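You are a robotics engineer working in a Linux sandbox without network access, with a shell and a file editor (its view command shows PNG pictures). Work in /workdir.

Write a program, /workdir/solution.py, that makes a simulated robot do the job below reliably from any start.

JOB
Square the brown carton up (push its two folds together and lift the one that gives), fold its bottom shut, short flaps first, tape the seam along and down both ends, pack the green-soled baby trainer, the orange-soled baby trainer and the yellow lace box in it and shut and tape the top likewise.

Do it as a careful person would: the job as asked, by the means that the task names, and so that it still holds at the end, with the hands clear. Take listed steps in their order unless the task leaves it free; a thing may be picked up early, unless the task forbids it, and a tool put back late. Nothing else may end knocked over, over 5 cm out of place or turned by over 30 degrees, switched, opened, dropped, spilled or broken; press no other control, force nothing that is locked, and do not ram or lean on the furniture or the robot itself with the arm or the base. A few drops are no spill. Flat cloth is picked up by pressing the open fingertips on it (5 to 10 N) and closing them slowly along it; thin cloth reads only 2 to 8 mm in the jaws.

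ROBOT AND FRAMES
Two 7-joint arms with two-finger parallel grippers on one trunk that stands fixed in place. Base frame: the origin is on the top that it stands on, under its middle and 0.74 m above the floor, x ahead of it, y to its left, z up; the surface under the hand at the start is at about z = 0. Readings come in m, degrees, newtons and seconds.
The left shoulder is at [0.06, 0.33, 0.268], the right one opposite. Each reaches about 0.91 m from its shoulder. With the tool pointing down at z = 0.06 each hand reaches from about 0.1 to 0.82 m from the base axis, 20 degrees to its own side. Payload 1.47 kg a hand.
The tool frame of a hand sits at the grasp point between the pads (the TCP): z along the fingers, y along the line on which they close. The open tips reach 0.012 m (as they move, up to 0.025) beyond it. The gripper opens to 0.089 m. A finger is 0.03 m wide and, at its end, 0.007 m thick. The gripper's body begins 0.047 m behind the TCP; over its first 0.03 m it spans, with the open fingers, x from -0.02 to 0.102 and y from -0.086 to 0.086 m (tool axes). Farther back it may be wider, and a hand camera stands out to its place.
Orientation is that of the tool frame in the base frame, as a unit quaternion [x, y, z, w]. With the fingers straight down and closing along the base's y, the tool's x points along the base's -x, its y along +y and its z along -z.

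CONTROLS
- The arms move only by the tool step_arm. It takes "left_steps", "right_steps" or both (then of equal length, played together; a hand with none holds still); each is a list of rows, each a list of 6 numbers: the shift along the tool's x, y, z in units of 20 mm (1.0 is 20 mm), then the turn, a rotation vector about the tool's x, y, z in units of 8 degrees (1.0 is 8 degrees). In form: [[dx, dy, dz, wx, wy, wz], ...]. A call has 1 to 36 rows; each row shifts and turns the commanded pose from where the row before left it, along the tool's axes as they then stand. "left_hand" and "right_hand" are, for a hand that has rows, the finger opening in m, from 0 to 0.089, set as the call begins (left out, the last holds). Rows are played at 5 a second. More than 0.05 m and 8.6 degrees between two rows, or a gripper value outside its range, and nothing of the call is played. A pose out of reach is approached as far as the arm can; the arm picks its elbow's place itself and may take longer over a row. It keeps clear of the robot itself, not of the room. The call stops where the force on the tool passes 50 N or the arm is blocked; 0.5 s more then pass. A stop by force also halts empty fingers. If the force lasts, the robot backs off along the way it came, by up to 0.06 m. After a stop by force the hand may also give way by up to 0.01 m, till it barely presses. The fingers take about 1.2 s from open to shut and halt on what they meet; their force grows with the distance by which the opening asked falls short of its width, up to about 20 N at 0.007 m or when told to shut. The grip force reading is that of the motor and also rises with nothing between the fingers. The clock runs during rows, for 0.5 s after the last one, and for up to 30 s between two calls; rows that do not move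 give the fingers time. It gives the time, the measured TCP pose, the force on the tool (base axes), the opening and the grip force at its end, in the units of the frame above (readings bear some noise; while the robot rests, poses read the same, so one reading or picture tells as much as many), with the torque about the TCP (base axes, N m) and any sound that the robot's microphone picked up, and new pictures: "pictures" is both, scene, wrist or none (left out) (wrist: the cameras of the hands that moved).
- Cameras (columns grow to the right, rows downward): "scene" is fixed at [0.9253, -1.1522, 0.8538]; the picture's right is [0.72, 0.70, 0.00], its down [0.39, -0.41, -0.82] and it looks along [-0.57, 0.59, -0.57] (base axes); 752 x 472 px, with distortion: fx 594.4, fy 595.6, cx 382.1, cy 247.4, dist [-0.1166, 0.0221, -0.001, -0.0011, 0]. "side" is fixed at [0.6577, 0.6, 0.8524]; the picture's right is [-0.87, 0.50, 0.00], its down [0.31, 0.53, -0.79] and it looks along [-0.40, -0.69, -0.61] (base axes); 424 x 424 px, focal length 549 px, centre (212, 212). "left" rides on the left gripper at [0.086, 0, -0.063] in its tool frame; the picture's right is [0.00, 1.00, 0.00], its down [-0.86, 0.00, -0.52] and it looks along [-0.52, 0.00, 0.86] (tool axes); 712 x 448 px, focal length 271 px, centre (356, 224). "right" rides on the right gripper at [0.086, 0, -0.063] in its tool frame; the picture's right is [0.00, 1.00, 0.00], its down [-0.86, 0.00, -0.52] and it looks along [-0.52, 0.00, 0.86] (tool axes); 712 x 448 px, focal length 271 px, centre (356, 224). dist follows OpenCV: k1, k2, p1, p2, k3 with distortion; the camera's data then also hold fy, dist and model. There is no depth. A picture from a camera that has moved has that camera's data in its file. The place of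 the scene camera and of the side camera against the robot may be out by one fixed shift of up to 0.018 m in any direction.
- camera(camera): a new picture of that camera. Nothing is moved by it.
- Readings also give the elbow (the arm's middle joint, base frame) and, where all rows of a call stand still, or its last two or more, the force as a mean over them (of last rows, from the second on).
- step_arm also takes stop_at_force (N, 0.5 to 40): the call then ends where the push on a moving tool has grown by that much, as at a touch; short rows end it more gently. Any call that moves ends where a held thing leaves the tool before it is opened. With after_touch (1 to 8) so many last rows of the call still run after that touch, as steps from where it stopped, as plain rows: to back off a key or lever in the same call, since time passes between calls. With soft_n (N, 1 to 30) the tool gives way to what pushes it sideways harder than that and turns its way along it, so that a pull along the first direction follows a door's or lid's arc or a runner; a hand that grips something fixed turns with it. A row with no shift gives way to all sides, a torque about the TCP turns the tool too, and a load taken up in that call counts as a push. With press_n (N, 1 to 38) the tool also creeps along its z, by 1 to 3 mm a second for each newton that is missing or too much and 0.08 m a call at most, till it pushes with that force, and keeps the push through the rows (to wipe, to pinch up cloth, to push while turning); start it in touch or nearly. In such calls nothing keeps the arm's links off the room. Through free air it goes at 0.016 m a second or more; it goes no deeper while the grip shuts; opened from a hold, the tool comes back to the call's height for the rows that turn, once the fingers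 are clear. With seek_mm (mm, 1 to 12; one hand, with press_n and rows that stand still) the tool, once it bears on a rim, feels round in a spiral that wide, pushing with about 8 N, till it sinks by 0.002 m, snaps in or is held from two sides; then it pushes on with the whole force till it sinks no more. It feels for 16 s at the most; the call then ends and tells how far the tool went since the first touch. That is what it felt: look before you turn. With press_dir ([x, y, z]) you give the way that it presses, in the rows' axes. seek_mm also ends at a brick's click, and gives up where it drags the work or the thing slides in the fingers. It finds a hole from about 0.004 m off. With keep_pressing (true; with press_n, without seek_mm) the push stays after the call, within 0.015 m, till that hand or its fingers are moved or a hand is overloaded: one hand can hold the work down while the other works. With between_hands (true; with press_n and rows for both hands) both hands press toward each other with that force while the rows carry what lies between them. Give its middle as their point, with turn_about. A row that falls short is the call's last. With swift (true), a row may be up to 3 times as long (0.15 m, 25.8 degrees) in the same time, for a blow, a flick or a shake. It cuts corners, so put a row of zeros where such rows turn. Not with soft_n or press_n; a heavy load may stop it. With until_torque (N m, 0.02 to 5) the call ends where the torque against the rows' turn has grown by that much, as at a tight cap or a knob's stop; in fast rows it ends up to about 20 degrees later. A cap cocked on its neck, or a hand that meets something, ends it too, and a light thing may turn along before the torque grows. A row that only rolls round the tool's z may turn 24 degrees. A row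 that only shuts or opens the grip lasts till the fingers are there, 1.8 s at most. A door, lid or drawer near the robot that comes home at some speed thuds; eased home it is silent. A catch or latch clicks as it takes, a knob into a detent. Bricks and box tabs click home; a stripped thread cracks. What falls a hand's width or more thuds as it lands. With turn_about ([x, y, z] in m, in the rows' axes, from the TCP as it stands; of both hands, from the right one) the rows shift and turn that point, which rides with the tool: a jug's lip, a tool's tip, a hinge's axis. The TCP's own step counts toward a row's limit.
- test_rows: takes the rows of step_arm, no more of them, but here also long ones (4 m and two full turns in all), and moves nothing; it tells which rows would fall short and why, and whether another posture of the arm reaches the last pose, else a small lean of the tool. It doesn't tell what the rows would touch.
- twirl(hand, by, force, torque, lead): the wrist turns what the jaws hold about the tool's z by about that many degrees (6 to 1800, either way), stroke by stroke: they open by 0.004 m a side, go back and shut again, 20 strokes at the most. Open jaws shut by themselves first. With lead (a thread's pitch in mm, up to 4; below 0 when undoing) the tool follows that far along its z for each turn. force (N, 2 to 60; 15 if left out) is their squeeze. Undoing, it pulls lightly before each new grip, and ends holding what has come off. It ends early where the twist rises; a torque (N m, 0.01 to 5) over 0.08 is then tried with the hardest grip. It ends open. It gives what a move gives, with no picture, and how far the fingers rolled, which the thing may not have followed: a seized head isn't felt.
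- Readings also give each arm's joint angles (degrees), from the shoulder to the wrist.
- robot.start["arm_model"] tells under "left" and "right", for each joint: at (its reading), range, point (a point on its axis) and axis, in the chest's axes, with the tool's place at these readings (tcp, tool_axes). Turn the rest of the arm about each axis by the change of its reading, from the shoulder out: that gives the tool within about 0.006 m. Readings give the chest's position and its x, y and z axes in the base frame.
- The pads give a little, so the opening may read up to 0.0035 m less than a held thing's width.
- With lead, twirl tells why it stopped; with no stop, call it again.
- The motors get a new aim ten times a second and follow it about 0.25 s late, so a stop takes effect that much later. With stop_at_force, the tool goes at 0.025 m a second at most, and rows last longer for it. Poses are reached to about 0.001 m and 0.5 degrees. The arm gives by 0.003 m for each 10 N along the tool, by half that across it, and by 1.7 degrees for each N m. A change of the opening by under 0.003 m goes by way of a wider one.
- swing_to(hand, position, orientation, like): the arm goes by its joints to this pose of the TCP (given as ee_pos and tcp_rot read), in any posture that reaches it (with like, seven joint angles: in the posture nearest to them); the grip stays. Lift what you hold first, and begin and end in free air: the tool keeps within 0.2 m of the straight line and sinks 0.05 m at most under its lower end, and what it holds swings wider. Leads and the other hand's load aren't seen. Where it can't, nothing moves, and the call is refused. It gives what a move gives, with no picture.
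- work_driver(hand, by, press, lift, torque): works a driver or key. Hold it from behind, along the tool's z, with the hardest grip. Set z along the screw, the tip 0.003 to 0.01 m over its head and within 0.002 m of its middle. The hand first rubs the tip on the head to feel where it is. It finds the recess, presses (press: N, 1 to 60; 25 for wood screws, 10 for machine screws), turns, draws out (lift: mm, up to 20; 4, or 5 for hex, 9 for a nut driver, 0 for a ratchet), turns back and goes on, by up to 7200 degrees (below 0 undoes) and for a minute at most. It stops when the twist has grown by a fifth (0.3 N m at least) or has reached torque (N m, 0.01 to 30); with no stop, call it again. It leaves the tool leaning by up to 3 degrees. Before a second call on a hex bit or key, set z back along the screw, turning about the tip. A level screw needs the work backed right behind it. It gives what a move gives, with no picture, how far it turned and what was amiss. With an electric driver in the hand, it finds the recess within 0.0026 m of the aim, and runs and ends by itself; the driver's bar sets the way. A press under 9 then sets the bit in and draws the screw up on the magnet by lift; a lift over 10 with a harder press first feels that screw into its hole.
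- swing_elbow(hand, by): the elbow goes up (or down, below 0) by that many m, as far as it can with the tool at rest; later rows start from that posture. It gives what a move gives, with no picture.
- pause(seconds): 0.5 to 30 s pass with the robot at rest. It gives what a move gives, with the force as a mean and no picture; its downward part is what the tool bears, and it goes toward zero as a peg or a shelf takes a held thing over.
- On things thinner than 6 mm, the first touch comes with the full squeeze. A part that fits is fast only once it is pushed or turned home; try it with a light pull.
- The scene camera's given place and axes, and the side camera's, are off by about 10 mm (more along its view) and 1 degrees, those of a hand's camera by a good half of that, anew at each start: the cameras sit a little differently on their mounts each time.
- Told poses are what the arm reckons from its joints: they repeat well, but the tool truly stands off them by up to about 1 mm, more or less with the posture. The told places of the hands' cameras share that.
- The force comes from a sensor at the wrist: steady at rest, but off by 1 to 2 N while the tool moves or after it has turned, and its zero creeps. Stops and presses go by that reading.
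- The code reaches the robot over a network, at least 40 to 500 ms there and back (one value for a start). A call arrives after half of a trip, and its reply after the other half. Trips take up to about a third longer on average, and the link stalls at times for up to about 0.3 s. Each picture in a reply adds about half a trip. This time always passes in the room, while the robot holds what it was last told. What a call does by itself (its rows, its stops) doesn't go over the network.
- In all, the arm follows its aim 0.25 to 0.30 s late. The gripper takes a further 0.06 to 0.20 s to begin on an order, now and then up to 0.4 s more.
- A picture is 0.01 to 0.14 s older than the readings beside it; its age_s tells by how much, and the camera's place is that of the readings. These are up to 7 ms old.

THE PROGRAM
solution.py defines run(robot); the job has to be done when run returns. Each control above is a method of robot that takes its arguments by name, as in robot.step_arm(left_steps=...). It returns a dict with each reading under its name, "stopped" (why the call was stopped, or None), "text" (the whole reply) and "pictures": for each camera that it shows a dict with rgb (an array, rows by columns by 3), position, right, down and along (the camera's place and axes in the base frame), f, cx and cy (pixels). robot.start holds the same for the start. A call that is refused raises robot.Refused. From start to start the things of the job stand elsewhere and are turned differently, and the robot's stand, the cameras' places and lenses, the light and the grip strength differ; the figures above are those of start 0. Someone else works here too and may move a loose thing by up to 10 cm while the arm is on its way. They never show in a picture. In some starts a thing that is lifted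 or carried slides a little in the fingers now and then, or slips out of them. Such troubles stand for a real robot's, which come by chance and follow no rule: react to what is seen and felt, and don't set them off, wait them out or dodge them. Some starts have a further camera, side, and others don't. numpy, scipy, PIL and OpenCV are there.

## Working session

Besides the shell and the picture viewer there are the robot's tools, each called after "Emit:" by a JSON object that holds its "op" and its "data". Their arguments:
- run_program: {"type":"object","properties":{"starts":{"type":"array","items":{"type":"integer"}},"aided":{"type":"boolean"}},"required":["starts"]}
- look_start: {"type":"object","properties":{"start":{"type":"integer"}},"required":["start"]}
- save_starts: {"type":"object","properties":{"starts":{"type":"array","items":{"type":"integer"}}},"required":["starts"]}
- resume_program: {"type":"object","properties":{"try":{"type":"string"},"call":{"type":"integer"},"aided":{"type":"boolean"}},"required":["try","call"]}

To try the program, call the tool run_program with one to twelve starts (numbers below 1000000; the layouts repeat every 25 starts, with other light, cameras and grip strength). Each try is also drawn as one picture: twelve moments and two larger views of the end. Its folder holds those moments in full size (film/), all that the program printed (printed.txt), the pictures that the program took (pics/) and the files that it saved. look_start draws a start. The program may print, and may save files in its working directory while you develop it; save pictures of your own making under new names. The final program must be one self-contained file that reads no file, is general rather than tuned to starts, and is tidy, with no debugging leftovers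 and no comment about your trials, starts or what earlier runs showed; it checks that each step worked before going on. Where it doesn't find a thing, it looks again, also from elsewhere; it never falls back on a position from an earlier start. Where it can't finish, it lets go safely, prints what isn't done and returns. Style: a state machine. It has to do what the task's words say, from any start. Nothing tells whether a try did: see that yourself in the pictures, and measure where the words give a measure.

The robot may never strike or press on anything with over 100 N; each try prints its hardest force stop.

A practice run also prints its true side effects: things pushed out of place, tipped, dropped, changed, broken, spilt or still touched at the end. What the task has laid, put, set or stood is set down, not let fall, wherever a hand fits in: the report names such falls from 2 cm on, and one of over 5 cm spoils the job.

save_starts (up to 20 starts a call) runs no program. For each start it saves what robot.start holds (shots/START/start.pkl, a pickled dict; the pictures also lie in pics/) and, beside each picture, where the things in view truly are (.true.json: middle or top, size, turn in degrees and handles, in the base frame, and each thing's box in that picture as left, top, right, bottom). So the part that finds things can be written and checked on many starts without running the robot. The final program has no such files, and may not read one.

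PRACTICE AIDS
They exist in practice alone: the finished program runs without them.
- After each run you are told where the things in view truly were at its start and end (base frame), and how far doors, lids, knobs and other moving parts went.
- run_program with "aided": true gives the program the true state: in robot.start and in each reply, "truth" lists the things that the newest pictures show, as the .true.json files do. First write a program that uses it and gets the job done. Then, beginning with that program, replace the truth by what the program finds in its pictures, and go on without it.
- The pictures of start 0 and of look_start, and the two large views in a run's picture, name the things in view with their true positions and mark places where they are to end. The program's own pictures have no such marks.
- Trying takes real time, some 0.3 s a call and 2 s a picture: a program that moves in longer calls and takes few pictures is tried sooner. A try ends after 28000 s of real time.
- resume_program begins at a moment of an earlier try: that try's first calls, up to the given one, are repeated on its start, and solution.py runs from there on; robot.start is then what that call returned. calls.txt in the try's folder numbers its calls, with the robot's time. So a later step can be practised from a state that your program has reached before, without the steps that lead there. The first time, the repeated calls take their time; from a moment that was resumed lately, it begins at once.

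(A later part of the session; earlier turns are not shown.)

```bash
cd /workdir && cat src/c_things.py src/e_job.py
```

```text
# ---------------------------------------------------------------- the things

GREEN, ORANGE, LACES = 'green-soled trainer', 'orange-soled trainer', 'lace box'
GUN, CARTON, LEAFLET = 'tape gun', 'carton', 'leaflet'
GOODS = (LACES, ORANGE, GREEN)

# A thing's frame lies on the table under it. A trainer's x points to its toe, the gun's to its nose.
EXTENT = {GREEN: ((-0.074, 0.074), (-0.0265, 0.0265), (0, 0.058)),
          ORANGE: ((-0.074, 0.074), (-0.0265, 0.0265), (0, 0.058)),
          LACES: ((-0.045, 0.045), (-0.02, 0.02), (0, 0.026)),
          GUN: ((-0.153, 0.153), (-0.056, 0.069), (0, 0.058))}

# The carton's y runs along its seams. While it lies, its frame is under the long wall that is
# lowest, its top flaps point along x, and the fold that gives is toward -y.
LENGTH, WIDTH, WALL, FLAP, CARD = 0.22, 0.15, 0.092, 0.075, 0.004
TUBE = WALL + 2 * FLAP
END, FLANK = LENGTH / 2 + CARD, WIDTH / 2 + CARD

# The stances that the carton goes through, with its reach along x and its height in each.
FLAT, LYING, INVERTED, ON_SIDE, UPRIGHT = 'flat', 'lying', 'inverted', 'on its side', 'upright'
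REACH = {FLAT: TUBE / 2, LYING: TUBE / 2, INVERTED: FLANK, ON_SIDE: 0.0855, UPRIGHT: FLANK}
HEIGHT = {FLAT: 0.013, LYING: 2 * FLANK, INVERTED: 0.171, ON_SIDE: 2 * FLANK, UPRIGHT: 0.1}
SHEET = ((-TUBE / 2, TUBE / 2), (-LENGTH / 2 - WIDTH, LENGTH / 2), (0, HEIGHT[FLAT]))

GUN_ROLLER, GUN_NOSE, ROLLER_RADIUS = (0.139, -0.044, 0.029), (0.151, 0, 0), 0.012
GUN_BALLS = np.array([(0.139, -0.044, z, 0.013) for z in (0.01, 0.029, 0.048)]
                     + [(0.105, -0.015, z, 0.018) for z in (0.012, 0.044)]
                     + [(0.035 + 0.032 * cos(a), 0.015 + 0.032 * sin(a), z, 0.024)
                        for a in range(0, 360, 45) for z in (0.016, 0.042)]
                     + [(x, -0.012, 0.029, 0.02) for x in (-0.035, -0.07)])

# The leaflet's frame is at the middle of its front edge, with x pointing in under its face.
LEAFLET_WIDTH, LEAFLET_FACE, LEAFLET_LEAN = 0.42, 0.297, 26.8


def corners(ranges):
    return np.array(list(itertools.product(*ranges)), float)


def footprint(name, pose):
    """Points spread over the patch of table that a thing covers."""
    along, across, _ = EXTENT[name]
    return apply(pose, corners((np.linspace(*along, 7), np.linspace(*across, 3), [0.01])))


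def blocks_of(name, pose):
    if name == LEAFLET:
        return [Block(pose @ turn(Y, LEAFLET_LEAN), (0, 0.06), (-LEAFLET_WIDTH / 2, LEAFLET_WIDTH / 2), (0, LEAFLET_FACE))]
    return [Block(pose, *EXTENT[name])]


# ---------------------------------------------------------------- poses of the hands

BENCH_X, BENCH_Y = 0.215, -0.03
SQUARING_SPOT = on_table(BENCH_X, 0.0)
BENCH = [Block(BASE, (0.08, 0.348), (-0.28, 0.125), (0, 1)), Block(BASE, (0.14, 0.29), (0, 0.17), (0, 1))]
GRASP_HEIGHT = {GREEN: 0.04, ORANGE: 0.04, LACES: 0.028}
GRASP_WIDTH = 0.043
GUN_HOLD = shift(-0.112, -0.012, 0.03) @ down(0) @ turn(Y, 60)
TAPE_TAIL = 0.055


def both(way_of):
    return {hand: way_of(hand) for hand in HANDS}


def edge_on(hand, point, tilt, roll=0.0):
    """The hand, leaning out to its own side, with the narrow side of its fingertips at the point."""
    side = SIDE[hand]
    return shift(point) @ turn(Y, roll) @ turn(X, -side * tilt) @ down(90 * side) @ shift(0.015, 0, -0.023)


def grasps_of(name):
    """Poses of the tool in a thing's frame that hold it across its width, the plainest first."""
    along = (0,) if name == LACES else (-0.015, 0.005, -0.035)
    return [shift(x, 0, GRASP_HEIGHT[name]) @ down(heading) @ turn(Y, pitch)
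            for pitch in (0, 15, -15, 30, -30) for x in along for heading in (0, 180)]


def opening_for(name):
    return np.ptp(EXTENT[name][1]) + 0.026


def balls_of(name, hold):
    along, across, up = EXTENT[name]
    radius = max(across[1], up[1] / 2)
    centres = [(x, 0, up[1] / 2) for x in np.linspace(along[0] + radius, along[1] - radius, 4)]
    return np.c_[apply(inv(hold), centres), np.full(4, radius)]


# ---------------------------------------------------------------- the job

class Job:
    """Each state is a method that returns the name of the next state."""

    def __init__(self, robot):
        self.rig = Rig(robot)
        self.eyes = Eyes(self.rig)
        self.state = 'survey'
        self.home = {}

    def run(self):
        while self.state != 'done':
            self.state = self.step()

    def step(self):
        return getattr(self, self.state)()

    # making room

    def survey(self):
        self.eyes.survey()
        self.home = dict(self.eyes.places)
        return 'clear_bench'

    def clear_bench(self):
        """Sets aside whatever of the goods lies where the carton is to be worked on."""
        places = self.eyes.places
        in_the_way = [name for name in GOODS if nearest(BENCH, footprint(name, places[name])) < 0]
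        if not in_the_way:
            return 'ease_leaflet_back'
        name = min(in_the_way, key=lambda n: abs(places[n][1, 3]))
        hand, hold = self.pick(name, grasps_of(name))
        self.set_aside(name, hand, hold)
        return 'clear_bench'

    def fingers_fit(self, name, T):
        balls = finger_balls(opening_for(name))
        others = [b for other, group in self.rig.obstacles.items() if other not in (name, 'fence') for b in group]
        return min((b.distance(apply(T, balls[:, :3])) - balls[:, 3]).min() for b in others) > -0.004

    def pick(self, name, holds):
        """Takes a thing up by one of the holds; returns the hand and the hold."""
        rig, eyes = self.rig, self.eyes
        for _ in range(4):
            place = eyes.places[name]
            options = [hold for hold in holds if self.fingers_fit(name, place @ hold)] or holds
            ways = [[raised(place @ hold, 0.11), place @ hold] for hold in options]
            hand = LEFT if place[1, 3] > -0.12 else RIGHT
            index, cost = rig.choose(hand, ways, [name])
            if cost > 4:
                other_index, other_cost = rig.choose(OTHER[hand], ways, [name])
                if other_cost < cost:
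                    hand, index = OTHER[hand], other_index
            rig.rest(OTHER[hand])
            rig.ready({hand: ways[index]}, [name])
            rig.grip({hand: opening_for(name)})
            distance, angle = gap(eyes.spot(name, hand), place)
            if distance < 0.015 and angle < 12:
                break
        else:
            raise Trouble(f'the {name} does not stay where it was seen')
        hold = options[index]
        T = eyes.places[name] @ hold
        rig.follow({hand: [raised(T, 0.08), T]}, step=0.015, settle=1)
        rig.grip({hand: 0})
        rig.follow({hand: [raised(T, 0.07)]}, step=0.015)
        if abs(rig.width(hand) - GRASP_WIDTH) > 0.016:
            raise Trouble(f'the {name} is not in the hand')
        rig.load[hand] = balls_of(name, hold)
        del rig.obstacles[name]
        return hand, hold

    def free_spots(self, name):
        """Places off the bench with bare table all round, the nearest first."""
        here = self.eyes.places[name]
        others = [b for other, group in self.rig.obstacles.items() if other != 'fence' for b in group]
        spots = []
        for x, y, yaw in itertools.product(np.arange(0.18, 0.4, 0.02), np.arange(0.19, 0.4, 0.02), range(-90, 91, 30)):
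            spot = on_table(x, y, yaw)
            points = footprint(name, spot)
            if (nearest(BENCH, points) > 0.012 and nearest(others, points) > 0.025
                    and norm(points[:, :2] - self.rig.arms[LEFT].shoulder[:2], axis=1).min() > 0.09
                    and self.eyes.bare(points).mean() > 0.85):
                spots.append(spot)
        return sorted(spots, key=lambda spot: gap(spot, here)[0] + gap(spot, here)[1] / 2000)

    def set_aside(self, name, hand, hold):
        rig = self.rig
        spots = self.free_spots(name)[:40]
        if not spots:
            raise Trouble(f'there is no room for the {name}')
        ways = [[raised(spot @ hold, 0.09), spot @ hold] for spot in spots]
        index, _ = rig.choose(hand, ways)
        rig.ready({hand: ways[index]})
        self.set_down(name, hand, spots[index] @ hold, opening_for(name))
        rig.follow({hand: [raised(rig.aim[hand], 0.11)]})
        self.eyes.places[name] = spots[index]
        self.eyes.spot(name, hand)

    def set_down(self, name, hand, T, opening):
        """Lowers a held thing till it stands, and lets go."""
        rig = self.rig
        rig.follow({hand: [raised(T, 0.012)]})
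        rig.touch(hand, raised(T, -0.006), 2.5)
        rig.grip({hand: opening})
        rig.load[hand] = NO_BALLS

    def ease_leaflet_back(self):
        return 'place_sheet'

    # squaring up

    def place_sheet(self):
        """Slides the flat carton under the fingertips to where both hands can reach its folds."""
        rig = self.rig
        sheet = self.eyes.carton(FLAT)
        distance, angle = gap(sheet, SQUARING_SPOT)
        if distance < 0.008 and angle < 2.5:
            return 'square_up'
        middle = shift(np.mean(SHEET, axis=1))
        best = None
        for hand in HANDS:
            holds = [shift(0, y, 0) @ down(heading) @ shift(0, 0, -tip_length(OPEN) - 0.006) for y in (0, 0.04) for heading in (90, -90)]
            ways = [[raised(sheet @ middle @ hold, 0.06), sheet @ middle @ hold, SQUARING_SPOT @ middle @ hold] for hold in holds]
            index, cost = rig.choose(hand, ways, [CARTON], good=0.5)
            if best is None or cost < best[0]:
                best = cost, hand, ways[index]
        _, hand, way = best
        rig.rest(OTHER[hand])
        rig.ready({hand: way}, [CARTON])
        rig.follow({hand: [raised(way[1], 0.012)]}, widths={hand: OPEN}, step=0.01)
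        if not rig.touch(hand, raised(way[1], -0.012), 5):
            raise Trouble('the fingers do not meet the flat carton')
        depth = rig.aim[hand][2, 3] - way[1][2, 3] - 0.002
        rig.follow({hand: [raised(way[1], depth)]}, settle=1)
        rig.follow({hand: [raised(way[2], depth)]}, step=0.008, angle=3, settle=1)
        rig.follow({hand: [raised(way[2], 0.08)]})
        self.eyes.places[CARTON] = SQUARING_SPOT
        return 'place_sheet'

    def square_up(self):
        """Pushes the folds together, lifts the one that gives, and bends it past square so that it stays."""
        rig = self.rig
        sheet = self.eyes.places[CARTON]

        def frame(angle):
            return sheet @ shift(0, np.interp(angle, [30, 88], [0, -0.09]), 0)

        def stop(angle, away=0.0):
            return frame(angle) @ edge_on(LEFT, (0, LENGTH / 2 + away, np.interp(angle, [35, 88], [0.002, 0.016])),
                                          np.interp(angle, [35, 88], [0, 25]))

        def lifter(angle, away=0.0, press=0.0):
            fold = (0, -LENGTH / 2 - WIDTH * cos(angle) - away, CARD + WIDTH * sin(angle) - press)
            tilt, overlap = np.interp(angle, [10, 60], [10, 20]), np.interp(angle, [10, 60, 80], [0.005, 0.02, 0.026])
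            return (frame(angle) @ shift(fold) @ turn(Y, np.interp(angle, [30, 80], [12, 0])) @ turn(X, tilt) @ down(0)
                    @ shift(0, -OPEN / 2, overlap - tip_length(OPEN)))

        rising = np.arange(10, 89, 6)
        rig.grip({LEFT: 0.03, RIGHT: OPEN})
        rig.ready({LEFT: [raised(stop(2, 0.012), 0.08), stop(2, 0.012)] + [stop(a) for a in rising],
                   RIGHT: [raised(lifter(2, 0.015), 0.08), lifter(2, 0.015)] + [lifter(a) for a in rising]}, [CARTON])
        rig.follow({LEFT: [stop(2, 0.012)], RIGHT: [lifter(2, 0.015)]}, step=0.012, settle=1)
        squeeze = 0.006
        for angle in (2, 2, 2, 2.5, 3, 4, 6, 10):
            rig.follow({LEFT: [stop(angle, -squeeze)], RIGHT: [lifter(angle, -squeeze)]}, step=0.003, settle=3)
            squeeze += np.clip((35 + rig.force(RIGHT)[1]) / 2500, -0.002, 0.005)
        easing = [(angle, -squeeze * max(0, 1 - (angle - 10) / 25)) for angle in rising]
        rig.follow({LEFT: [stop(*k) for k in easing], RIGHT: [lifter(*k) for k in easing]}, step=0.005, settle=1)
        for press in np.arange(0.002, 0.02, 0.002):
            rig.follow({RIGHT: [lifter(88, 0, press)]}, settle=2)
            if rig.force(RIGHT)[2] > 9:
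                break
        else:
            raise Trouble('the carton did not open')
        rig.follow({LEFT: [raised(stop(88, 0.02), 0.05), raised(stop(88, 0.06), 0.2)]})
        rig.follow({RIGHT: [lifter(angle, 0, press) for angle in range(93, 134, 5)]}, step=0.007, settle=12)
        rig.follow({RIGHT: [lifter(angle, 0, press / 2) for angle in range(128, 87, -5)] + [raised(lifter(88, 0.02), 0.08)]},
                   step=0.015)
        self.eyes.expect(LYING, frame(70))
        return 'stand_up'

    def tip_over(self, stance, next_stance, pin):
        """Takes the carton between the hands by its ends and tips it a quarter turn away from the robot.

        pin is where the fingers hold it: how far behind the edge it tips over, and how high.
        """
        rig = self.rig
        carton = self.eyes.carton(stance)
        edge = carton @ shift(REACH[stance], 0, 0)
        first, last = BENCH_X + REACH[stance] - 0.005, BENCH_X - REACH[next_stance]

        def hold(hand, edge, angle, roll, reach):
            point = apply(turn(Y, angle), (-pin[0], SIDE[hand] * reach, pin[1]))
            return edge @ edge_on(hand, point, 23, roll)

        def tipping(hand, reach):
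            for angle in (0, 12, 26, 36, 45, 55, 65, 68, 75, 82, 90):
                x = first + (last - first) * np.interp(angle, [0, 26, 45, 65, 90], [0, 0.08, 0.48, 0.78, 1])
                roll = np.interp(angle, [0, 65, 70, 90], [-15, 50, 50, 35])
                yield hold(hand, shift(x, BENCH_Y, 0.008 * (angle < 66)), angle, roll, reach)

        wide, tight = END + 0.02, END - 0.0035
        coming = both(lambda hand: [raised(hold(hand, edge, 0, -15, wide + 0.02), 0.07), hold(hand, edge, 0, -15, wide)])
        leaving = both(lambda hand: [[*tipping(hand, wide)][-1], raised([*tipping(hand, wide + 0.02)][-1], 0.08)])
        rig.grip(both(lambda hand: 0.02))
        rig.ready(both(lambda hand: [*coming[hand], *tipping(hand, tight), *leaving[hand]]), [CARTON])
        rig.follow(coming, settle=2)
        slack = rig.force(LEFT)[1] - rig.force(RIGHT)[1]
        rig.follow(both(lambda hand: [hold(hand, edge, 0, -15, tight)]), step=0.003, settle=3)
        squeeze = (rig.force(LEFT)[1] - rig.force(RIGHT)[1] - slack) / 2
        if squeeze < 2:
            raise Trouble('the carton is not between the hands')
        tight -= (9 - squeeze) / 3000
        rig.follow(both(lambda hand: [hold(hand, edge, 0, -15, tight), *tipping(hand, tight)]), step=0.01, angle=4, settle=1)
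        rig.follow(leaving, step=0.008)
        self.eyes.expect(next_stance, on_table(BENCH_X, BENCH_Y))

    def stand_up(self):
        self.tip_over(LYING, INVERTED, (0.115, 0.132))
        return 'fold_short_flaps'

    def lay_on_side(self):
        self.tip_over(INVERTED, ON_SIDE, (0.075, 0.138))
        return 'set_upright'

    def set_upright(self):
        self.tip_over(ON_SIDE, UPRIGHT, (0.07, 0.13))
        return 'pack'

    def fold_short_flaps(self):
        rig, stance = self.rig, self.eyes.stance
        hinges = raised(self.eyes.carton(stance), HEIGHT[stance] - 2 * CARD)
        tilt, deepest = 25, (155 if stance == INVERTED else 108)

        def pusher(hand, angle, radius=0.062, away=0.0):
            off = CARD + away + max(0, 0.03 * sin(angle - 90 + tilt))
            point = (0, SIDE[hand] * (LENGTH / 2 - radius * sin(angle) + off * cos(angle)), radius * cos(angle) + off * sin(angle))
            return hinges @ edge_on(hand, point, tilt, 5)

        coming = both(lambda hand: [pusher(hand, 0, 0.11, 0.04), pusher(hand, 0, away=0.025)])
        folding = both(lambda hand: [pusher(hand, angle) for angle in np.linspace(0, deepest, 16)])
        leaving = both(lambda hand: [pusher(hand, 90), pusher(hand, 45, away=0.01), pusher(hand, 10, 0.13)])
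        rig.grip(both(lambda hand: 0.02))
        rig.ready(both(lambda hand: coming[hand] + folding[hand] + leaving[hand]), [CARTON])
        rig.follow(coming)
        rig.follow(folding, step=0.007, settle=8)
        rig.follow(leaving, step=0.012)
        return 'fold_long_flaps' if stance == INVERTED else 'pin_short_flaps'

    def fold_long_flaps(self):
        rig, stance = self.rig, self.eyes.stance
        hinges = raised(self.eyes.carton(stance), HEIGHT[stance] - CARD)

        def pusher(hand, angle, radius=0.055, away=0.0):
            off = CARD + away
            x = WIDTH / 2 - radius * sin(angle) + off * cos(angle) + 0.007
            return hinges @ edge_on(hand, (SIDE[hand] * x, -SIDE[hand] * 0.005, 0.014 + radius * cos(angle) + off * sin(angle)),
                                    27, SIDE[hand] * 10)

        coming = both(lambda hand: [shift(0, SIDE[hand] * 0.05, 0) @ pusher(hand, 0, 0.12, 0.02), pusher(hand, 0, 0.1, 0.02),
                                    pusher(hand, 0, away=0.02)])
        folding = both(lambda hand: [pusher(hand, angle) for angle in range(0, 91, 6)])
        leaving = both(lambda hand: [pusher(hand, 60), pusher(hand, 30), shift(0, SIDE[hand] * 0.08, 0) @ pusher(hand, 10, 0.13)])
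        rig.grip(both(lambda hand: 0))
        rig.ready(both(lambda hand: coming[hand] + folding[hand] + leaving[hand]), [CARTON])
        rig.follow(coming)
        rig.follow(folding, step=0.007, settle=8)
        rig.follow(leaving, step=0.012)
        return 'take_gun'

    def gun_lift(self, place):
        """Poses of the hand from holding the gun as it lies to holding it nose down."""
        nose = place @ shift(GUN_NOSE)
        way = [place @ GUN_HOLD] + [raised(nose @ turn(Y, angle) @ inv(nose) @ place @ GUN_HOLD, 0.002) for angle in range(5, 91, 5)]
        return way + [raised(way[-1], 0.08)]

    def take_gun(self):
        rig, eyes, hand = self.rig, self.eyes, RIGHT
        eyes.carton(eyes.stance)
        rig.grip({hand: 0.055})
        lift = self.gun_lift(eyes.inspect(GUN, hand))
        rig.ready({hand: [raised(lift[0], 0.1), *lift]}, [GUN])
        rig.follow({hand: lift[:1]}, step=0.015, settle=1)
        rig.grip({hand: 0})
        rig.follow({hand: lift[1:]}, settle=2)
        if abs(rig.width(hand) - 0.022) > 0.005:
            raise Trouble('the tape gun is not in the hand')
        rig.load[hand] = np.c_[apply(inv(GUN_HOLD), GUN_BALLS[:, :3]), GUN_BALLS[:, 3]]
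        del rig.obstacles[GUN]
        return 'tape'

    def roll_on(self, hand, way, normal, push, give):
        """Rolls tape on along the way, pushing against the normal. give is the hand's yield in m/N."""
        rig = self.rig
        rig.follow({hand: [shift(normal * 0.012) @ way[0]]}, step=0.012, settle=4)
        unloaded, depth = rig.force(hand), -0.004

        def press(T):
            rig.follow({hand: [shift(-normal * depth) @ T]}, step=0.004, settle=3)
            return push - (rig.force(hand) - unloaded) @ normal

        while (lack := press(way[0])) > 0.1 * push:
            depth += lack * give * 0.7
            if depth > 0.02 + push * give:
                raise Trouble('the roller does not meet the carton')
        for T in way[1:]:
            depth += lack * give * 0.7
            lack = press(T)
        rig.follow({hand: [shift(normal * (0.012 + push * give - depth)) @ way[-1]]}, step=0.006)

    def tape(self):
        rig, stance = self.rig, self.eyes.stance
        carton, top = self.eyes.places[CARTON], HEIGHT[stance]
        along, out, over = carton[:3, 1], END + ROLLER_RADIUS, top + ROLLER_RADIUS

        def roller(y, z, lean):
            return carton @ shift(0, y, z) @ turn(X, lean) @ turn(Y, 90) @ inv(shift(GUN_ROLLER)) @ GUN_HOLD

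        def holder(height):
            return carton @ shift(0, -0.045, top + height) @ turn(X, 11) @ down(-90) @ shift(0, 0, -tip_length(OPEN))

        def backstop(away):
            return carton @ edge_on(LEFT, (0, END + away, top - 0.035), 25)

        first_end = [roller(out, z, 5) for z in np.linspace(top - TAPE_TAIL, top - 0.012, 4)]
        seam = [roller(y, over, np.interp(y, [-0.11, 0.06], [25, 5])) for y in np.linspace(0.104, -0.104, 9)]
        last_end = [roller(-out, z, 72) for z in np.linspace(top - 0.013, top - TAPE_TAIL, 4)]
        coming = [shift(x, 0, 0) @ roller(*k) for x, *k in ((0.15, -0.25, 0.23, 30), (0.15, -0.2, 0.23, 30), (0.15, 0.05, 0.22, 30),
                                                           (0.1, out + 0.035, 0.19, 20), (0, out + 0.035, top - 0.03, 5))]
        leaving = [holder(0.05), shift(-0.1, 0.04, 0) @ holder(0.06), shift(-0.1, 0.15, 0) @ holder(0.08)]
        cut = roller(-out - 0.11, top - TAPE_TAIL + 0.01, 65)
        rig.grip({LEFT: OPEN})
        rig.ready({RIGHT: [*coming, first_end[0], raised(seam[0], 0.02), *[seam[1]] * 4, seam[-1], last_end[0], cut],
                   LEFT: [holder(0.08), *[holder(0)] * 7, *leaving]}, [CARTON])
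        rig.follow({LEFT: [holder(0.003)]}, step=0.005, settle=2)
        for height in np.arange(0.001, -0.015, -0.002):
            if rig.force(LEFT)[2] > 24:
                break
            rig.follow({LEFT: [holder(height)]}, settle=2)
        rig.follow({RIGHT: coming})
        self.roll_on(RIGHT, first_end, along, 4.0, 0.0025)
        rig.follow({RIGHT: [roller(out + 0.006, over + 0.01, 5)]}, step=0.008)
        self.roll_on(RIGHT, seam[:2], Z, 7, 0.0005)
        self.eyes.shot('scene')
        rig.follow({LEFT: leaving[:1]})
        rig.grip({LEFT: 0})
        rig.follow({LEFT: leaving[1:]})
        self.eyes.shot('scene')
        self.roll_on(RIGHT, seam[1:], Z, 7, 0.0005)
        rig.follow({RIGHT: [roller(-0.104, over + 0.018, lean) for lean in range(32, 73, 8)]})
        rig.ready({LEFT: [raised(backstop(0.04), 0.06), backstop(0.02), backstop(0)]}, [CARTON])
        rig.follow({LEFT: [backstop(0.02), backstop(0)], RIGHT: [roller(-out - 0.01, over + 0.01, 72)]}, widths={LEFT: OPEN}, step=0.008)
        self.roll_on(RIGHT, last_end, -along, 4.5, 0.0012)
        rig.follow({RIGHT: [cut]}, step=0.012)
        rig.follow({LEFT: [backstop(0.02), raised(backstop(0.04), 0.08)]})
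        return 'put_gun_back'

    def put_gun_back(self):
        rig, hand = self.rig, RIGHT
        way = self.gun_lift(self.home[GUN])[::-1]
        rig.ready({hand: way + [raised(way[-1], 0.1)]})
        rig.follow({hand: way}, step=0.015, settle=1)
        rig.grip({hand: 0.055})
        rig.load[hand] = NO_BALLS
        rig.follow({hand: [raised(way[-1], 0.1)]})
        self.eyes.note(GUN, self.home[GUN])
        return 'lay_on_side' if self.eyes.stance == INVERTED else 'done'


def run(robot):
    Job(robot).run()
```

```bash
cd /workdir && cat dev/hook.py dev/cheat.py dev/t.py dev/mem.py | cut -c1-400; cat fake.py; cat mk res lg ed.py
```

```text
# ======== dev only
import builtins, pickle, base64, time, traceback, json
np.set_printoptions(precision=3, suppress=True, linewidth=220)
def log(*a):
    with open('log.txt', 'a') as f: builtins.print(*a, file=f)
def fmt(v, k=1, n=0): return ','.join(f'{x * k:.{n}f}' for x in v)
class Spy:
    def __init__(s, robot):
        s.r = robot; s.start = robot.start; s.Refused = robot.Refused; s.truth = {}; s.fresh = {}; s.t = robot.start['time']; s.n = 0; s.note(robot.start)
        global SPY; SPY = s
    def note(s, rep):
        s.t = rep.get('time', s.t)
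        if rep.get('truth'):
            s.fresh = {t['name']: t for t in rep['truth']}; s.truth.update(s.fresh)
    def brief(s):
        o = [f"{''.join(w[0] for w in n.split()[2:])}={t['now']:.0f}" for n, t in s.fresh.items() if 'now' in t and abs(t['now']) > 2.5 and n not in ('brown carton right wall', 'brown carton back wall')]
        c = s.fresh.get('brown carton')
        return ' '.join(sorted(o)) + (f" C {fmt(c['centre'], 1000)} y{c['yaw']:.0f} t{c['tilt']}" if c else '')
    def __getattr__(s, name):
        def call(**a):
            try: rep = getattr(s.r, name)(**a)
            except s.Refused as e:
                log(f'  {s.t:.0f} REFUSED {name} {e}')
                if name == 'swing_to':
                    h = a['hand']; Q = np.linspace(JOB.rig.joints(h), a['like'], 5); c = JOB.rig.clearance(h, Q, JOB.rig.joints(OTHER[h]))
                    log('     ', h, fmt(Q[0]), '->', fmt(Q[-1]), 'own', fmt(c[0], 1000), 'room', fmt(c[1], 1000), 'mut', fmt(c[2], 1000), 'z', fmt(JOB.rig.arms[h].frames(Q)[1][:, 7, 2], 1000))
                raise
            s.note(rep); s.n += 1
            if name in ('step_arm', 'swing_to'):
                hs = [a['hand']] if name == 'swing_to' else [h for h in HANDS if h + '_steps' in a]
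                odd = [l[:260] for l in rep['text'].split('\n') if 'heard' in l or 'reach' in l] + (['touch' if 'as was asked' in rep['stopped'] else rep['stopped'][:130]] if rep['stopped'] else [])
                if name == 'swing_to':
                    off = np.abs(np.array(rep[hs[0] + '_joint angles']) - a['like']).max()
                    if off > 6: odd.append(f'off {off:.0f}')
                if odd or (VERBOSE and name == 'step_arm'):
                    log(f'  {s.n}', name[:2], *[f"{h[0]} {fmt(rep[h + '_ee_pos'], 1000)} F {fmt(rep[h + '_ft_force'])} w{rep[h + '_width'] * 1000:.0f} |" for h in hs], s.brief() if VERBOSE > 1 else '', *odd)
            return rep
        return call
_plan = Rig.plan
def tell(rig, ways, touching, c, tr, tag=''):
    log(f'    plan {tag} {c:.1f}', *([] if tr is None else [f"mut {ball_gap(*rig.balls(LEFT, tr[LEFT]), *rig.balls(RIGHT, tr[RIGHT])).min() * 1000:.0f}"] + [f"| {h[0]} {fmt(tr[h][0])} o/r {fmt([d.min() for d in rig.clearance(h, tr[h], touching)], 1000)} lim {rig.arms[h].spare_travel(tr[h]).min():.0f}" for h in ways]))
def plan(self, ways, touching=(), partner=None):
    c, tr = _plan(self, ways, touching, partner); st = traceback.extract_stack()
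    if c > PLAN_LIMIT * len(ways) and st[-2].name == 'ready': tell(self, ways, touching, c, tr, st[-3].name)
    return c, tr
Rig.plan = plan; PLAN_LIMIT = 3
VERBOSE = 1
MEMORY = None; STOP_AT = None; MAX_STEPS = 60
_step = Job.step
def step(self):
    global MAX_STEPS
    MAX_STEPS -= 1
    mem = dict(job={k: v for k, v in vars(self).items() if k not in ('rig', 'eyes')}, eyes={k: v for k, v in vars(self.eyes).items() if k not in ('rig', 'views')},
               rig={k: getattr(self.rig, k) for k in ('aim', 'load')}, obstacles={n: [(b.frame, b.half) for b in g] for n, g in self.rig.obstacles.items() if n not in ('mast', 'fence')}, truth=SPY.truth, n=SPY.n, reply={k: v for k, v in self.rig.reply.items() if k != 'pictures'})
    pickle.dump(mem, open(f'mem_{SPY.n:04d}_{self.state}.pkl', 'wb'))
    log(f'== {self.state} t={SPY.t:.0f} call {SPY.n}')
    if self.state == STOP_AT or MAX_STEPS < 0: return 'done'
    return _step(self)
Job.step = step
def run(robot):
    global JOB
    JOB = job = Job(Spy(robot))
    if MEMORY:
        import zlib
        m = pickle.loads(zlib.decompress(base64.b64decode(MEMORY))); vars(job).update(m['job']); vars(job.eyes).update(m['eyes']); vars(job.rig).update(m['rig']); SPY.truth = {**m['truth'], **SPY.truth}; SPY.n = m.get('n', 0)
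        job.rig.obstacles.update({n: [Block(f, *np.c_[-h, h]) for f, h in g] for n, g in m['obstacles'].items()})
    try: main(job)
    except Exception as e: log('EXC', repr(e), [(f.name, f.line[:60]) for f in traceback.extract_tb(e.__traceback__)[5:]])
def main(job): job.run()
def print(*a): log('PRINT', *a)
TRUE_NAME = {GREEN: 'green-soled baby trainer', ORANGE: 'orange-soled baby trainer', LACES: 'yellow lace box', GUN: 'red tape gun', CARTON: 'brown carton', LEAFLET: 'leaflet'}
HAND_CAMERA = shift(0.086, 0, -0.063) @ turn(Y, -31.16) @ turn(Z, 90)
def viewing(eye, target, heading):
    z = np.subtract(target, eye); z = z / norm(z); y = -np.array([cos(heading), sin(heading), 0]); y -= z * (y @ z); y /= norm(y)
    T = shift(eye); T[:3, :3] = np.column_stack([np.cross(y, z), y, z]); return T @ inv(HAND_CAMERA)
SURVEY = {LEFT: [((0.40, 0.25, 0.46), (0.22, 0.22, 0), 0), ((0.26, 0.04, 0.46), (0.24, 0.1, 0), -80), ((0.17, 0.08, 0.48), (0.3, 0.05, 0), -160), ((0.36, 0.05, 0.50), (0.15, -0.05, 0), 0)],
          RIGHT: [((0.40, -0.25, 0.46), (0.22, -0.22, 0), 0), ((0.26, -0.04, 0.46), (0.24, -0.1, 0), 80), ((0.17, -0.12, 0.48), (0.33, -0.15, 0), 160), ((0.3, -0.62, 0.46), (0.18, -0.58, 0), -40)]}
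def true_place(name, shape='flat'):
    t = SPY.truth[TRUE_NAME[name]]; T = on_table(*t['centre'][:2], t['yaw'])
    if name == CARTON and shape not in (FLAT, LYING):
        a = np.array(t['centre']); b = np.array(SPY.truth['brown carton back wall']['centre']); c = (a + b) / 2
        d = np.array(SPY.truth['brown carton left wall']['centre']) - SPY.truth['brown carton right wall']['centre']
        return on_table(c[0], c[1], np.degrees(np.arctan2(d[1], d[0])) - 90) @ shift(-0.0355 * (shape == ON_SIDE), 0, 0)
    if name in (GREEN, ORANGE, CARTON): return T @ turn(Z, 90)
    if name == LEAFLET: return T @ turn(Z, 90) @ shift(-0.0965, 0, 0)
    return T
class Eyes:
    def __init__(s, rig): s.rig = rig; s.places = {}
    def shot(s, c): return s.rig.robot.camera(camera=c)
    def note(s, name, T): s.places[name] = T; s.rig.obstacles[name] = blocks_of(name, T); return T
    def survey(s):
        rig = s.rig
        rig.obstacles['unseen'] = [Block(BASE, (0.15, 1), (-1, 1), (0, 0.28)), Block(BASE, (-1, -0.08), (-1, 1), (0, 0.28))]
        for hand in HANDS:
            rig.rest(OTHER[hand])
            for v in SURVEY[hand]: rig.ready({hand: [viewing(*v)]}); s.shot(hand)
        del rig.obstacles['unseen']
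        for n in (*GOODS, GUN, LEAFLET): s.note(n, true_place(n))
        s.places[CARTON] = true_place(CARTON)
    def spot(s, name, hand):
        s.shot(hand); t = SPY.truth[TRUE_NAME[name]]; log('    spot', name, t['centre'], t['yaw'], t['tilt']); return s.note(name, true_place(name))
    def inspect(s, name, hand):
        s.rig.ready({hand: [raised(s.places[name] @ shift(0.05, 0, 0) @ down(0), 0.25)]}); return s.spot(name, hand)
    def bare(s, P):
        t = SPY.truth['notebook']
        return (Block(on_table(*t['centre'][:2], t['yaw']), (-.078, .078), (-.105, .105), (0, 1)).distance(P) > 0.01) & (P[:, 1] < t['centre'][1] + 0.125)
    def carton(s, shape):
        rig = s.rig
        for hand in HANDS:
            T = edge_on(hand, (BENCH_X + 0.04, BENCH_Y + 0.12 * SIDE[hand], 0.30), 10)
            if gap(T, rig.aim[hand])[0] > 0.005: rig.ready({h: [edge_on(h, (BENCH_X + 0.04, BENCH_Y + 0.12 * SIDE[h], 0.30), 10)] for h in HANDS})
        seen = {}
        for c in ('scene', *HANDS): s.shot(c); seen.update(SPY.fresh)
        SPY.fresh = seen
        T = s.places[CARTON] = true_place(CARTON, shape); log('    carton', shape, fmt(T[:2, 3], 1000), f'{yaw_of(T):.1f}', SPY.brief())
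        s.expect(shape, T)
        return T
    def expect(s, stance, T):
        s.stance = stance; s.places[CARTON] = T; r = REACH[stance]
        s.rig.obstacles[CARTON] = [Block(T, *(SHEET if stance == FLAT else ((-r, r), (-END, END), (0, HEIGHT[stance] + 0.06 * (stance in (INVERTED, UPRIGHT))))))]
STOP_AT='lay_on_side'; MAX_STEPS=12
MEMORY = b'eJy9WQt0FNUZzmOTYAiRR4oQka5oacRk2d0kmwfgjSKOEgHxAVSNYTeZMBs2O8vuLEnQajyKCA61lrEgykvk0FRIESiiCJOQECQQHiE8RQQ1KAIGjrbUUg+99869k51MdhOa2Dk5s3Pu/e8/3//d/3UnFYY3W34Thq/fS0liZDHvkNBDlE+wC6wk9hLsM9n8GX63JBo4voTFk71c9gLW6ODLJHGg21/iKTflF/Be1lTidwlOu9drL5fEuHwvW8C7fYLXXyBIiyQxCktKYoy7UBFZJOWGzZXGhjukedKjUlJueK4h1/CKxPUWowqFcg+LFkUUZUrzX1XmI8Xw0dLEiRPHX4cXvuWGCZJj/tiKvj/3e/nbr8/Ka77/S2P5vO9AGLm2D
# offline kinematic run: from fake import *; job = recall('041','tape') or fresh(start)
import glob, json, pickle, sys, time, os
for f in sorted(glob.glob('/workdir/src/*.py')) + ['/workdir/dev/hook.py', '/workdir/dev/cheat.py']: exec(compile(open(f).read(), f, 'exec'))
print = builtins.print
def log(*a):
    if LOUD or str(a[0]).startswith(('    plan', 'EXC')): print(*a)
LOUD = False; VERBOSE = 0; Job.step = _step
def truths(s):
    o = {}
    for f in glob.glob(f'/workdir/shots/{s}/pics/*.true.json'):
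        for t in json.load(open(f))['things']: o[t['name']] = t
    return o
class Fake:
    class Refused(Exception): pass
    def __init__(s, reply):
        s.start = dict(reply); s.rep = dict(reply); s.arms = {h: Arm(SIDE[h]) for h in HANDS}; s.cmd = {h: s.arms[h].tool(reply[h + '_joint angles']) for h in HANDS}; s.rep.pop('truth', None); s.swings = 0
    def set(s, h, q):
        T = s.arms[h].tool(q); s.rep.update({h + '_joint angles': q, h + '_ee_pos': T[:3, 3], h + '_tcp_rot': Rotation.from_matrix(T[:3, :3]).as_quat(), 'stopped': None, 'text': ''})
    def camera(s, **a): return dict(s.rep)
    def swing_to(s, hand, like, **a): s.set(hand, np.array(like)); s.cmd[hand] = s.arms[hand].tool(like); s.swings += 1; return dict(s.rep)
    def step_arm(s, **a):
        Qs = {}
        for h in HANDS:
            if h + '_steps' not in a: continue
            path = []
            for r in a[h + '_steps']: s.cmd[h] = s.cmd[h] @ shift(np.array(r[:3]) * .02) @ turn(r[3:], 8); path.append(s.cmd[h])
            Q, miss = s.arms[h].follow(np.array(s.rep[h + '_joint angles'], float), path); Qs[h] = Q[0]; s.set(h, Q[0, -1])
            if h + '_hand' in a:
                names = [f.name for f in traceback.extract_stack()]
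                s.rep[h + '_width'] = a[h + '_hand'] or (0.022 if 'take_gun' in names else 0.042 if 'pick' in names else 0)
        for h, Q in Qs.items():
            o, r = (d.min() for d in JOB.rig.clearance(h, Q, [CARTON, GUN, *GOODS])); m = ball_gap(*JOB.rig.balls(h, Q), *JOB.rig.balls(OTHER[h], Qs.get(OTHER[h], np.array(s.rep[OTHER[h] + '_joint angles'])))).min(); lim = s.arms[h].spare_travel(Q).min()
            if o < .045 or r < .006 or m < .03 or lim < 8:
                f = [f for f in traceback.extract_stack() if 'e_job' in f.filename or 'cheat' in f.filename][-1]; print(f'   !! {f.name}:{f.lineno} {h[0]} own {o*1e3:.0f} room {r*1e3:.0f} mut {m*1e3:.0f} lim {lim:.0f} q {fmt(Q[-1])}')
        if 'stop_at_force' in a: s.rep['stopped'] = 'as was asked'
        return dict(s.rep)
def force(self, hand):
    f = traceback.extract_stack()[-2]
    return np.zeros(3) if f.line.startswith(('slack =', 'unloaded')) else np.array([0, (35 if f.name == 'square_up' else 9) * SIDE[hand], 30])
Rig.force = force
def roll_on(self, hand, way, normal, *a): self.rig.follow({hand: [shift(normal * .012) @ way[0], *way, shift(normal * .012) @ way[-1]]})
Job.roll_on = roll_on
def recall(run, state, k=0):
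    global JOB
    m = pickle.load(open(sorted(glob.glob(f'/workdir/runs/{run}*/mem_*_{state}.pkl'))[k], 'rb')); fake = Fake(m['reply'])
    JOB = job = Job(Spy(fake)); vars(job).update(m['job']); vars(job.eyes).update(m['eyes']); vars(job.rig).update(m['rig']); SPY.truth = m['truth']; fake.cmd = dict(job.rig.aim)
    job.rig.obstacles.update({n: [Block(f, *np.c_[-h, h]) for f, h in g] for n, g in m['obstacles'].items()})
    return job
_true_place = true_place
def true_place(name, shape=FLAT): return JOB.eyes.places[name] if name in JOB.eyes.places else _true_place(name, shape)
def go(job, until='done'):
    while job.state not in (until, 'done'):
        t = time.time(); n = SPY.r.swings; st = job.state
        try: job.state = job.step()
        except Trouble as e: print('EXC', st, e, [(f.name, f.lineno) for f in traceback.extract_tb(e.__traceback__)[2:]]); return False
        if LOUD or time.time() - t > 15: print('==', st, f'{time.time() - t:.1f}s', SPY.r.swings - n, 'swings')
    return True
def show(rig, ways, touching=(CARTON,), tag=''):
    c, tr = _plan(rig, ways, touching); tell(rig, ways, touching, c, tr, tag); return tr
#!/bin/bash
# ./mk            final program;  ./mk a b ..  program + dev/hook.py + dev/a.py + dev/b.py
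cd /workdir; cat src/*.py $( [ $# -gt 0 ] && echo dev/hook.py; for a in "$@"; do echo dev/$a.py; done) > solution.py; python3 -m py_compile solution.py
#!/usr/bin/env python3
# ./res RUN STATE [k] -> writes dev/mem.py, prints the call number
import sys, glob, base64, zlib
d = glob.glob(f'/workdir/runs/{sys.argv[1]}*')[0]; fs = sorted(glob.glob(f'{d}/mem_*_{sys.argv[2]}.pkl')); f = fs[int(sys.argv[3]) if len(sys.argv) > 3 else 0]
print(d.split('/')[-1], 'call', int(f.split('mem_')[1][:4]))
open('/workdir/dev/mem.py', 'w').write(f'MEMORY = {base64.b64encode(zlib.compress(open(f, "rb").read()))!r}\n')
#!/bin/bash
# logs of the newest run (all starts)
cd /workdir; n=${R:-$(ls runs | tail -1 | cut -c1-3)}; for d in runs/${n}*; do echo "# $d"; grep -E "${1:-.}" $d/log.txt | cut -c1-${W:-200} | tail -${N:-60}; done
def sub(path, old, new, count=1):
    s = open('/workdir/' + path).read()
    assert s.count(old) >= 1, ('missing', path, old[:70])
    assert count != 1 or s.count(old) == 1, ('ambiguous', path, old[:70])
    open('/workdir/' + path, 'w').write(s.replace(old, new))
def method(path, text, after=None):
    """replace (or insert after a named def) the defs in text, by name and indentation"""
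    import re
    s = open('/workdir/' + path).read(); text = text.strip('\n'); ind = len(text) - len(text.lstrip(' '))
    def span(name):
        m = list(re.finditer(r'^%sdef %s\(' % (' ' * ind, name), s, re.M))
        if not m: return None
        assert len(m) == 1, name
        e = re.search(r'\n+(?= {0,%d}\S)|\n*\Z' % ind, s[m[0].end():]); return m[0].start(), m[0].end() + e.start()
    for part in re.split(r'\n+(?=%sdef )' % (' ' * ind), text):
        name = re.match(r' *def (\w+)', part)[1]; sp = span(name)
        if sp: s = s[:sp[0]] + part + s[sp[1]:]
        else: e = span(after)[1]; s = s[:e] + ('\n\n' if ind else '\n\n\n') + part + s[e:]
        after = name
    open('/workdir/' + path, 'w').write(s)
def drop(path, name, ind=4):
    import re
    s = open('/workdir/' + path).read(); m = re.search(r'^%sdef %s\(' % (' ' * ind, name), s, re.M)
    e = re.search(r'\n+(?= {0,%d}\S)|\n*\Z' % ind, s[m.end():]); open('/workdir/' + path, 'w').write(s[:m.start()].rstrip('\n') + s[m.end() + e.start():])
ARM, THINGS, EYES, JOB = 'src/b_arm.py', 'src/c_things.py', 'src/d_eyes.py', 'src/e_job.py'
```

```bash
cd /workdir && cat dev/e15.py dev/e16.py dev/e17.py; ls runs; ls runs/041*; cat off.py
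```

```text
def run(robot):
    g = Rig(robot); quiet(g); H = gun_grip(); X = 0.2205; Y = -0.0205
    g.shift('left', [0, 0, 0.12])
    K = lambda h: tip([X, Y - 0.045, 0.168 + h], axes([0, .2, -1], [0, -1, 0]), 0.012)
    g.swing('left', K(0.12), [-27, -17, 90, 112, 12, 79, -32]); print(g.q('left'))
    g.go('left', K(0.0), step=0.004, hold=2); g.cam('side'); brief(g)
    W = lambda y, z, lean, dx=0: gun_at([X+dx, Y+y, z], [0, -1, 0], lean)@H
    g.go('right', [W(-.3,.24,30,.14),W(.0,.18,30,.14),W(.15,.14,20,.12),W(.15,.13,5)], hold=2)
    g.cam('scene'); brief(g); print(true(g, 'red tape gun'), pt(g.at('right') @ inv(H), 0, 0, 0.029))
    g.shift('right', [0, -0.04, 0], step=0.002, stop_at_force=3); g.cam('scene'); brief(g)
    g.shift('right', [0, -0.01, 0], step=0.002, hold=5, pictures='wrist'); g.cam('scene'); brief(g)
    for k in range(3):
        g.shift('right', [0, 0, 0.01], step=0.003, hold=3); g.cam('scene'); brief(g)
    g.shift('right', [0, 0.04, 0], step=0.003, hold=3, pictures='wrist'); g.cam('scene'); brief(g)
    print([t['name'] for t in g.last['truth']])
def run(robot):
    g = Rig(robot); H = gun_grip(); X = 0.2225; Y = -0.0215; gunlog(g, X, Y)
    g.shift('left', [0, 0, -0.010], step=0.003, hold=2); g.cam('scene'); brief(g)
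    W = lambda y, z, lean, dx=0: gun_at([X+dx, Y+y, z], [0, -1, 0], lean)@H
    g.go('right', [W(.14, .12, 5), W(.114, .12, 5)], step=0.004, hold=2)
    g.go('right', W(.114, .16, 5), step=0.004)
    g.go('right', [W(.116, .17, 5), W(.113, .178, 5), W(.10, .181, 5)], step=0.003)
    g.go('right', W(.08, .181, 5), step=0.004, hold=2); g.cam('scene'); brief(g)
    g.shift('left', [0, 0, 0.03]); g.cam('scene'); brief(g); g.grip('left', 0)
    safe(g, 'left', [pose([0.115, 0.0, 0.23], down(-90)), pose([0.115, 0.08, 0.25], down(-90))]); g.cam('scene'); g.cam('left')
    g.go('right', W(-.01, .181, 20), step=0.008, hold=2); g.cam('scene'); g.cam('left'); brief(g)
    g.go('right', W(-.1, .181, 50), step=0.008, turn=2, hold=2); g.cam('scene'); g.cam('left'); brief(g)
def run(robot):
    g = Rig(robot); H = gun_grip(); X = 0.2225; Y = -0.0215; gunlog(g, X, Y)
    W = lambda *a: roller_pose(X, Y, *a)
    g.shift('left', [0, -0.003, 0])
    g.go('right', W(-.1, .182, 72, (0, 4)), turn=2)
    g.go('right', [W(-.112, .182, 72, (0, 4)), W(-.122, .178, 72, (-2, 3)), W(-.131, .168, 72), W(-.13, .159, 72)], step=0.003, hold=3)
    for y in (-.126, -.123, -.121, -.119, -.117):
        g.go('right', W(y, .159, 72), step=0.004, hold=4)
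        if g.F('right')[1] < -4: break
    g.cam('side'); brief(g)
    for z, d in ((.15, 0), (.14, 0), (.14, .0015), (.13, .0015), (.13, .003), (.12, .003), (.12, .004), (.11, .004)):
        g.go('right', W(y - d, z, 72), step=0.004, hold=4)
    g.cam('side'); brief(g)
    for y in (-.135, -.145, -.16, -.17, -.18, -.2, -.22): g.go('right', W(y, .11, 72), step=0.01, hold=2)
    g.go('right', W(-.25, .10, 65), step=0.01, hold=2); g.cam('side'); brief(g)
003_start9
004_start9
005_start9
006_start9
007_start9
008_start9
009_start9
010_start9
011_start9
012_start9
013_start9
014_start9
015_start9
016_start9
017_start9
018_start9
019_start9
020_start9
021_start9
022_start9
023_start9
024_start9
025_start9
026_start9
027_start9
028_start9
029_start9
030_start9
031_start9
032_start9
033_start9
034_start0
034_start11
034_start15
035_start1
036_start1
037_start1
038_start9
039_start9
040_start9
041_start9
calls.txt
film
film.png
log.txt
mem_0132_take_gun.pkl
mem_0149_tape.pkl
pics
printed.txt
solution.py
import glob, json, pickle, sys, time
for f in sorted(glob.glob('/workdir/src/*.py')): exec(open(f).read())
np.set_printoptions(precision=3, suppress=True, linewidth=200)
def fmt(v, k=1, n=0): return ','.join(f'{x * k:.{n}f}' for x in v)
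def truths(s):
    o = {}
    for f in glob.glob(f'/workdir/shots/{s}/pics/*.true.json'):
        for t in json.load(open(f))['things']: o[t['name']] = t
    return o
class Stub:
    def __init__(s, n): s.start = pickle.load(open(f'/workdir/shots/{n}/start.pkl', 'rb'))
TN = {GREEN: 'green-soled baby trainer', ORANGE: 'orange-soled baby trainer', LACES: 'yellow lace box', GUN: 'red tape gun', LEAFLET: 'leaflet'}
def scene(s):
    rig = Rig(Stub(s)); o = truths(s); P = {}
    for n, k in TN.items():
        if k in o:
            T = on_table(*o[k]['centre'][:2], o[k]['yaw'] + (90 if n in (GREEN, ORANGE, LEAFLET) else 0))
            P[n] = T @ shift(-0.0965, 0, 0) if n == LEAFLET else T; rig.obstacles[n] = blocks_of(n, P[n])
    return rig, P
def show(rig, ways, touching=(), tag=''):
    paths, tr = fill_in(ways, 0.025, 6), {}
    for h, p in paths.items():
        c, Q = rig.rate(h, p, touching, tr.get(OTHER[h])); 
        if Q is None: print(tag, h, 'none'); continue
        print(tag, h[0], f'{c:.1f}', fmt(Q[0]), '->', fmt(Q[-1]), 'o/r/m', fmt([d.min() for d in rig.clearance(h, Q, tr.get(OTHER[h]), touching)], 1000), f'lim {rig.arms[h].spare_travel(Q).min():.0f}'); tr[h] = Q
    return tr
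```

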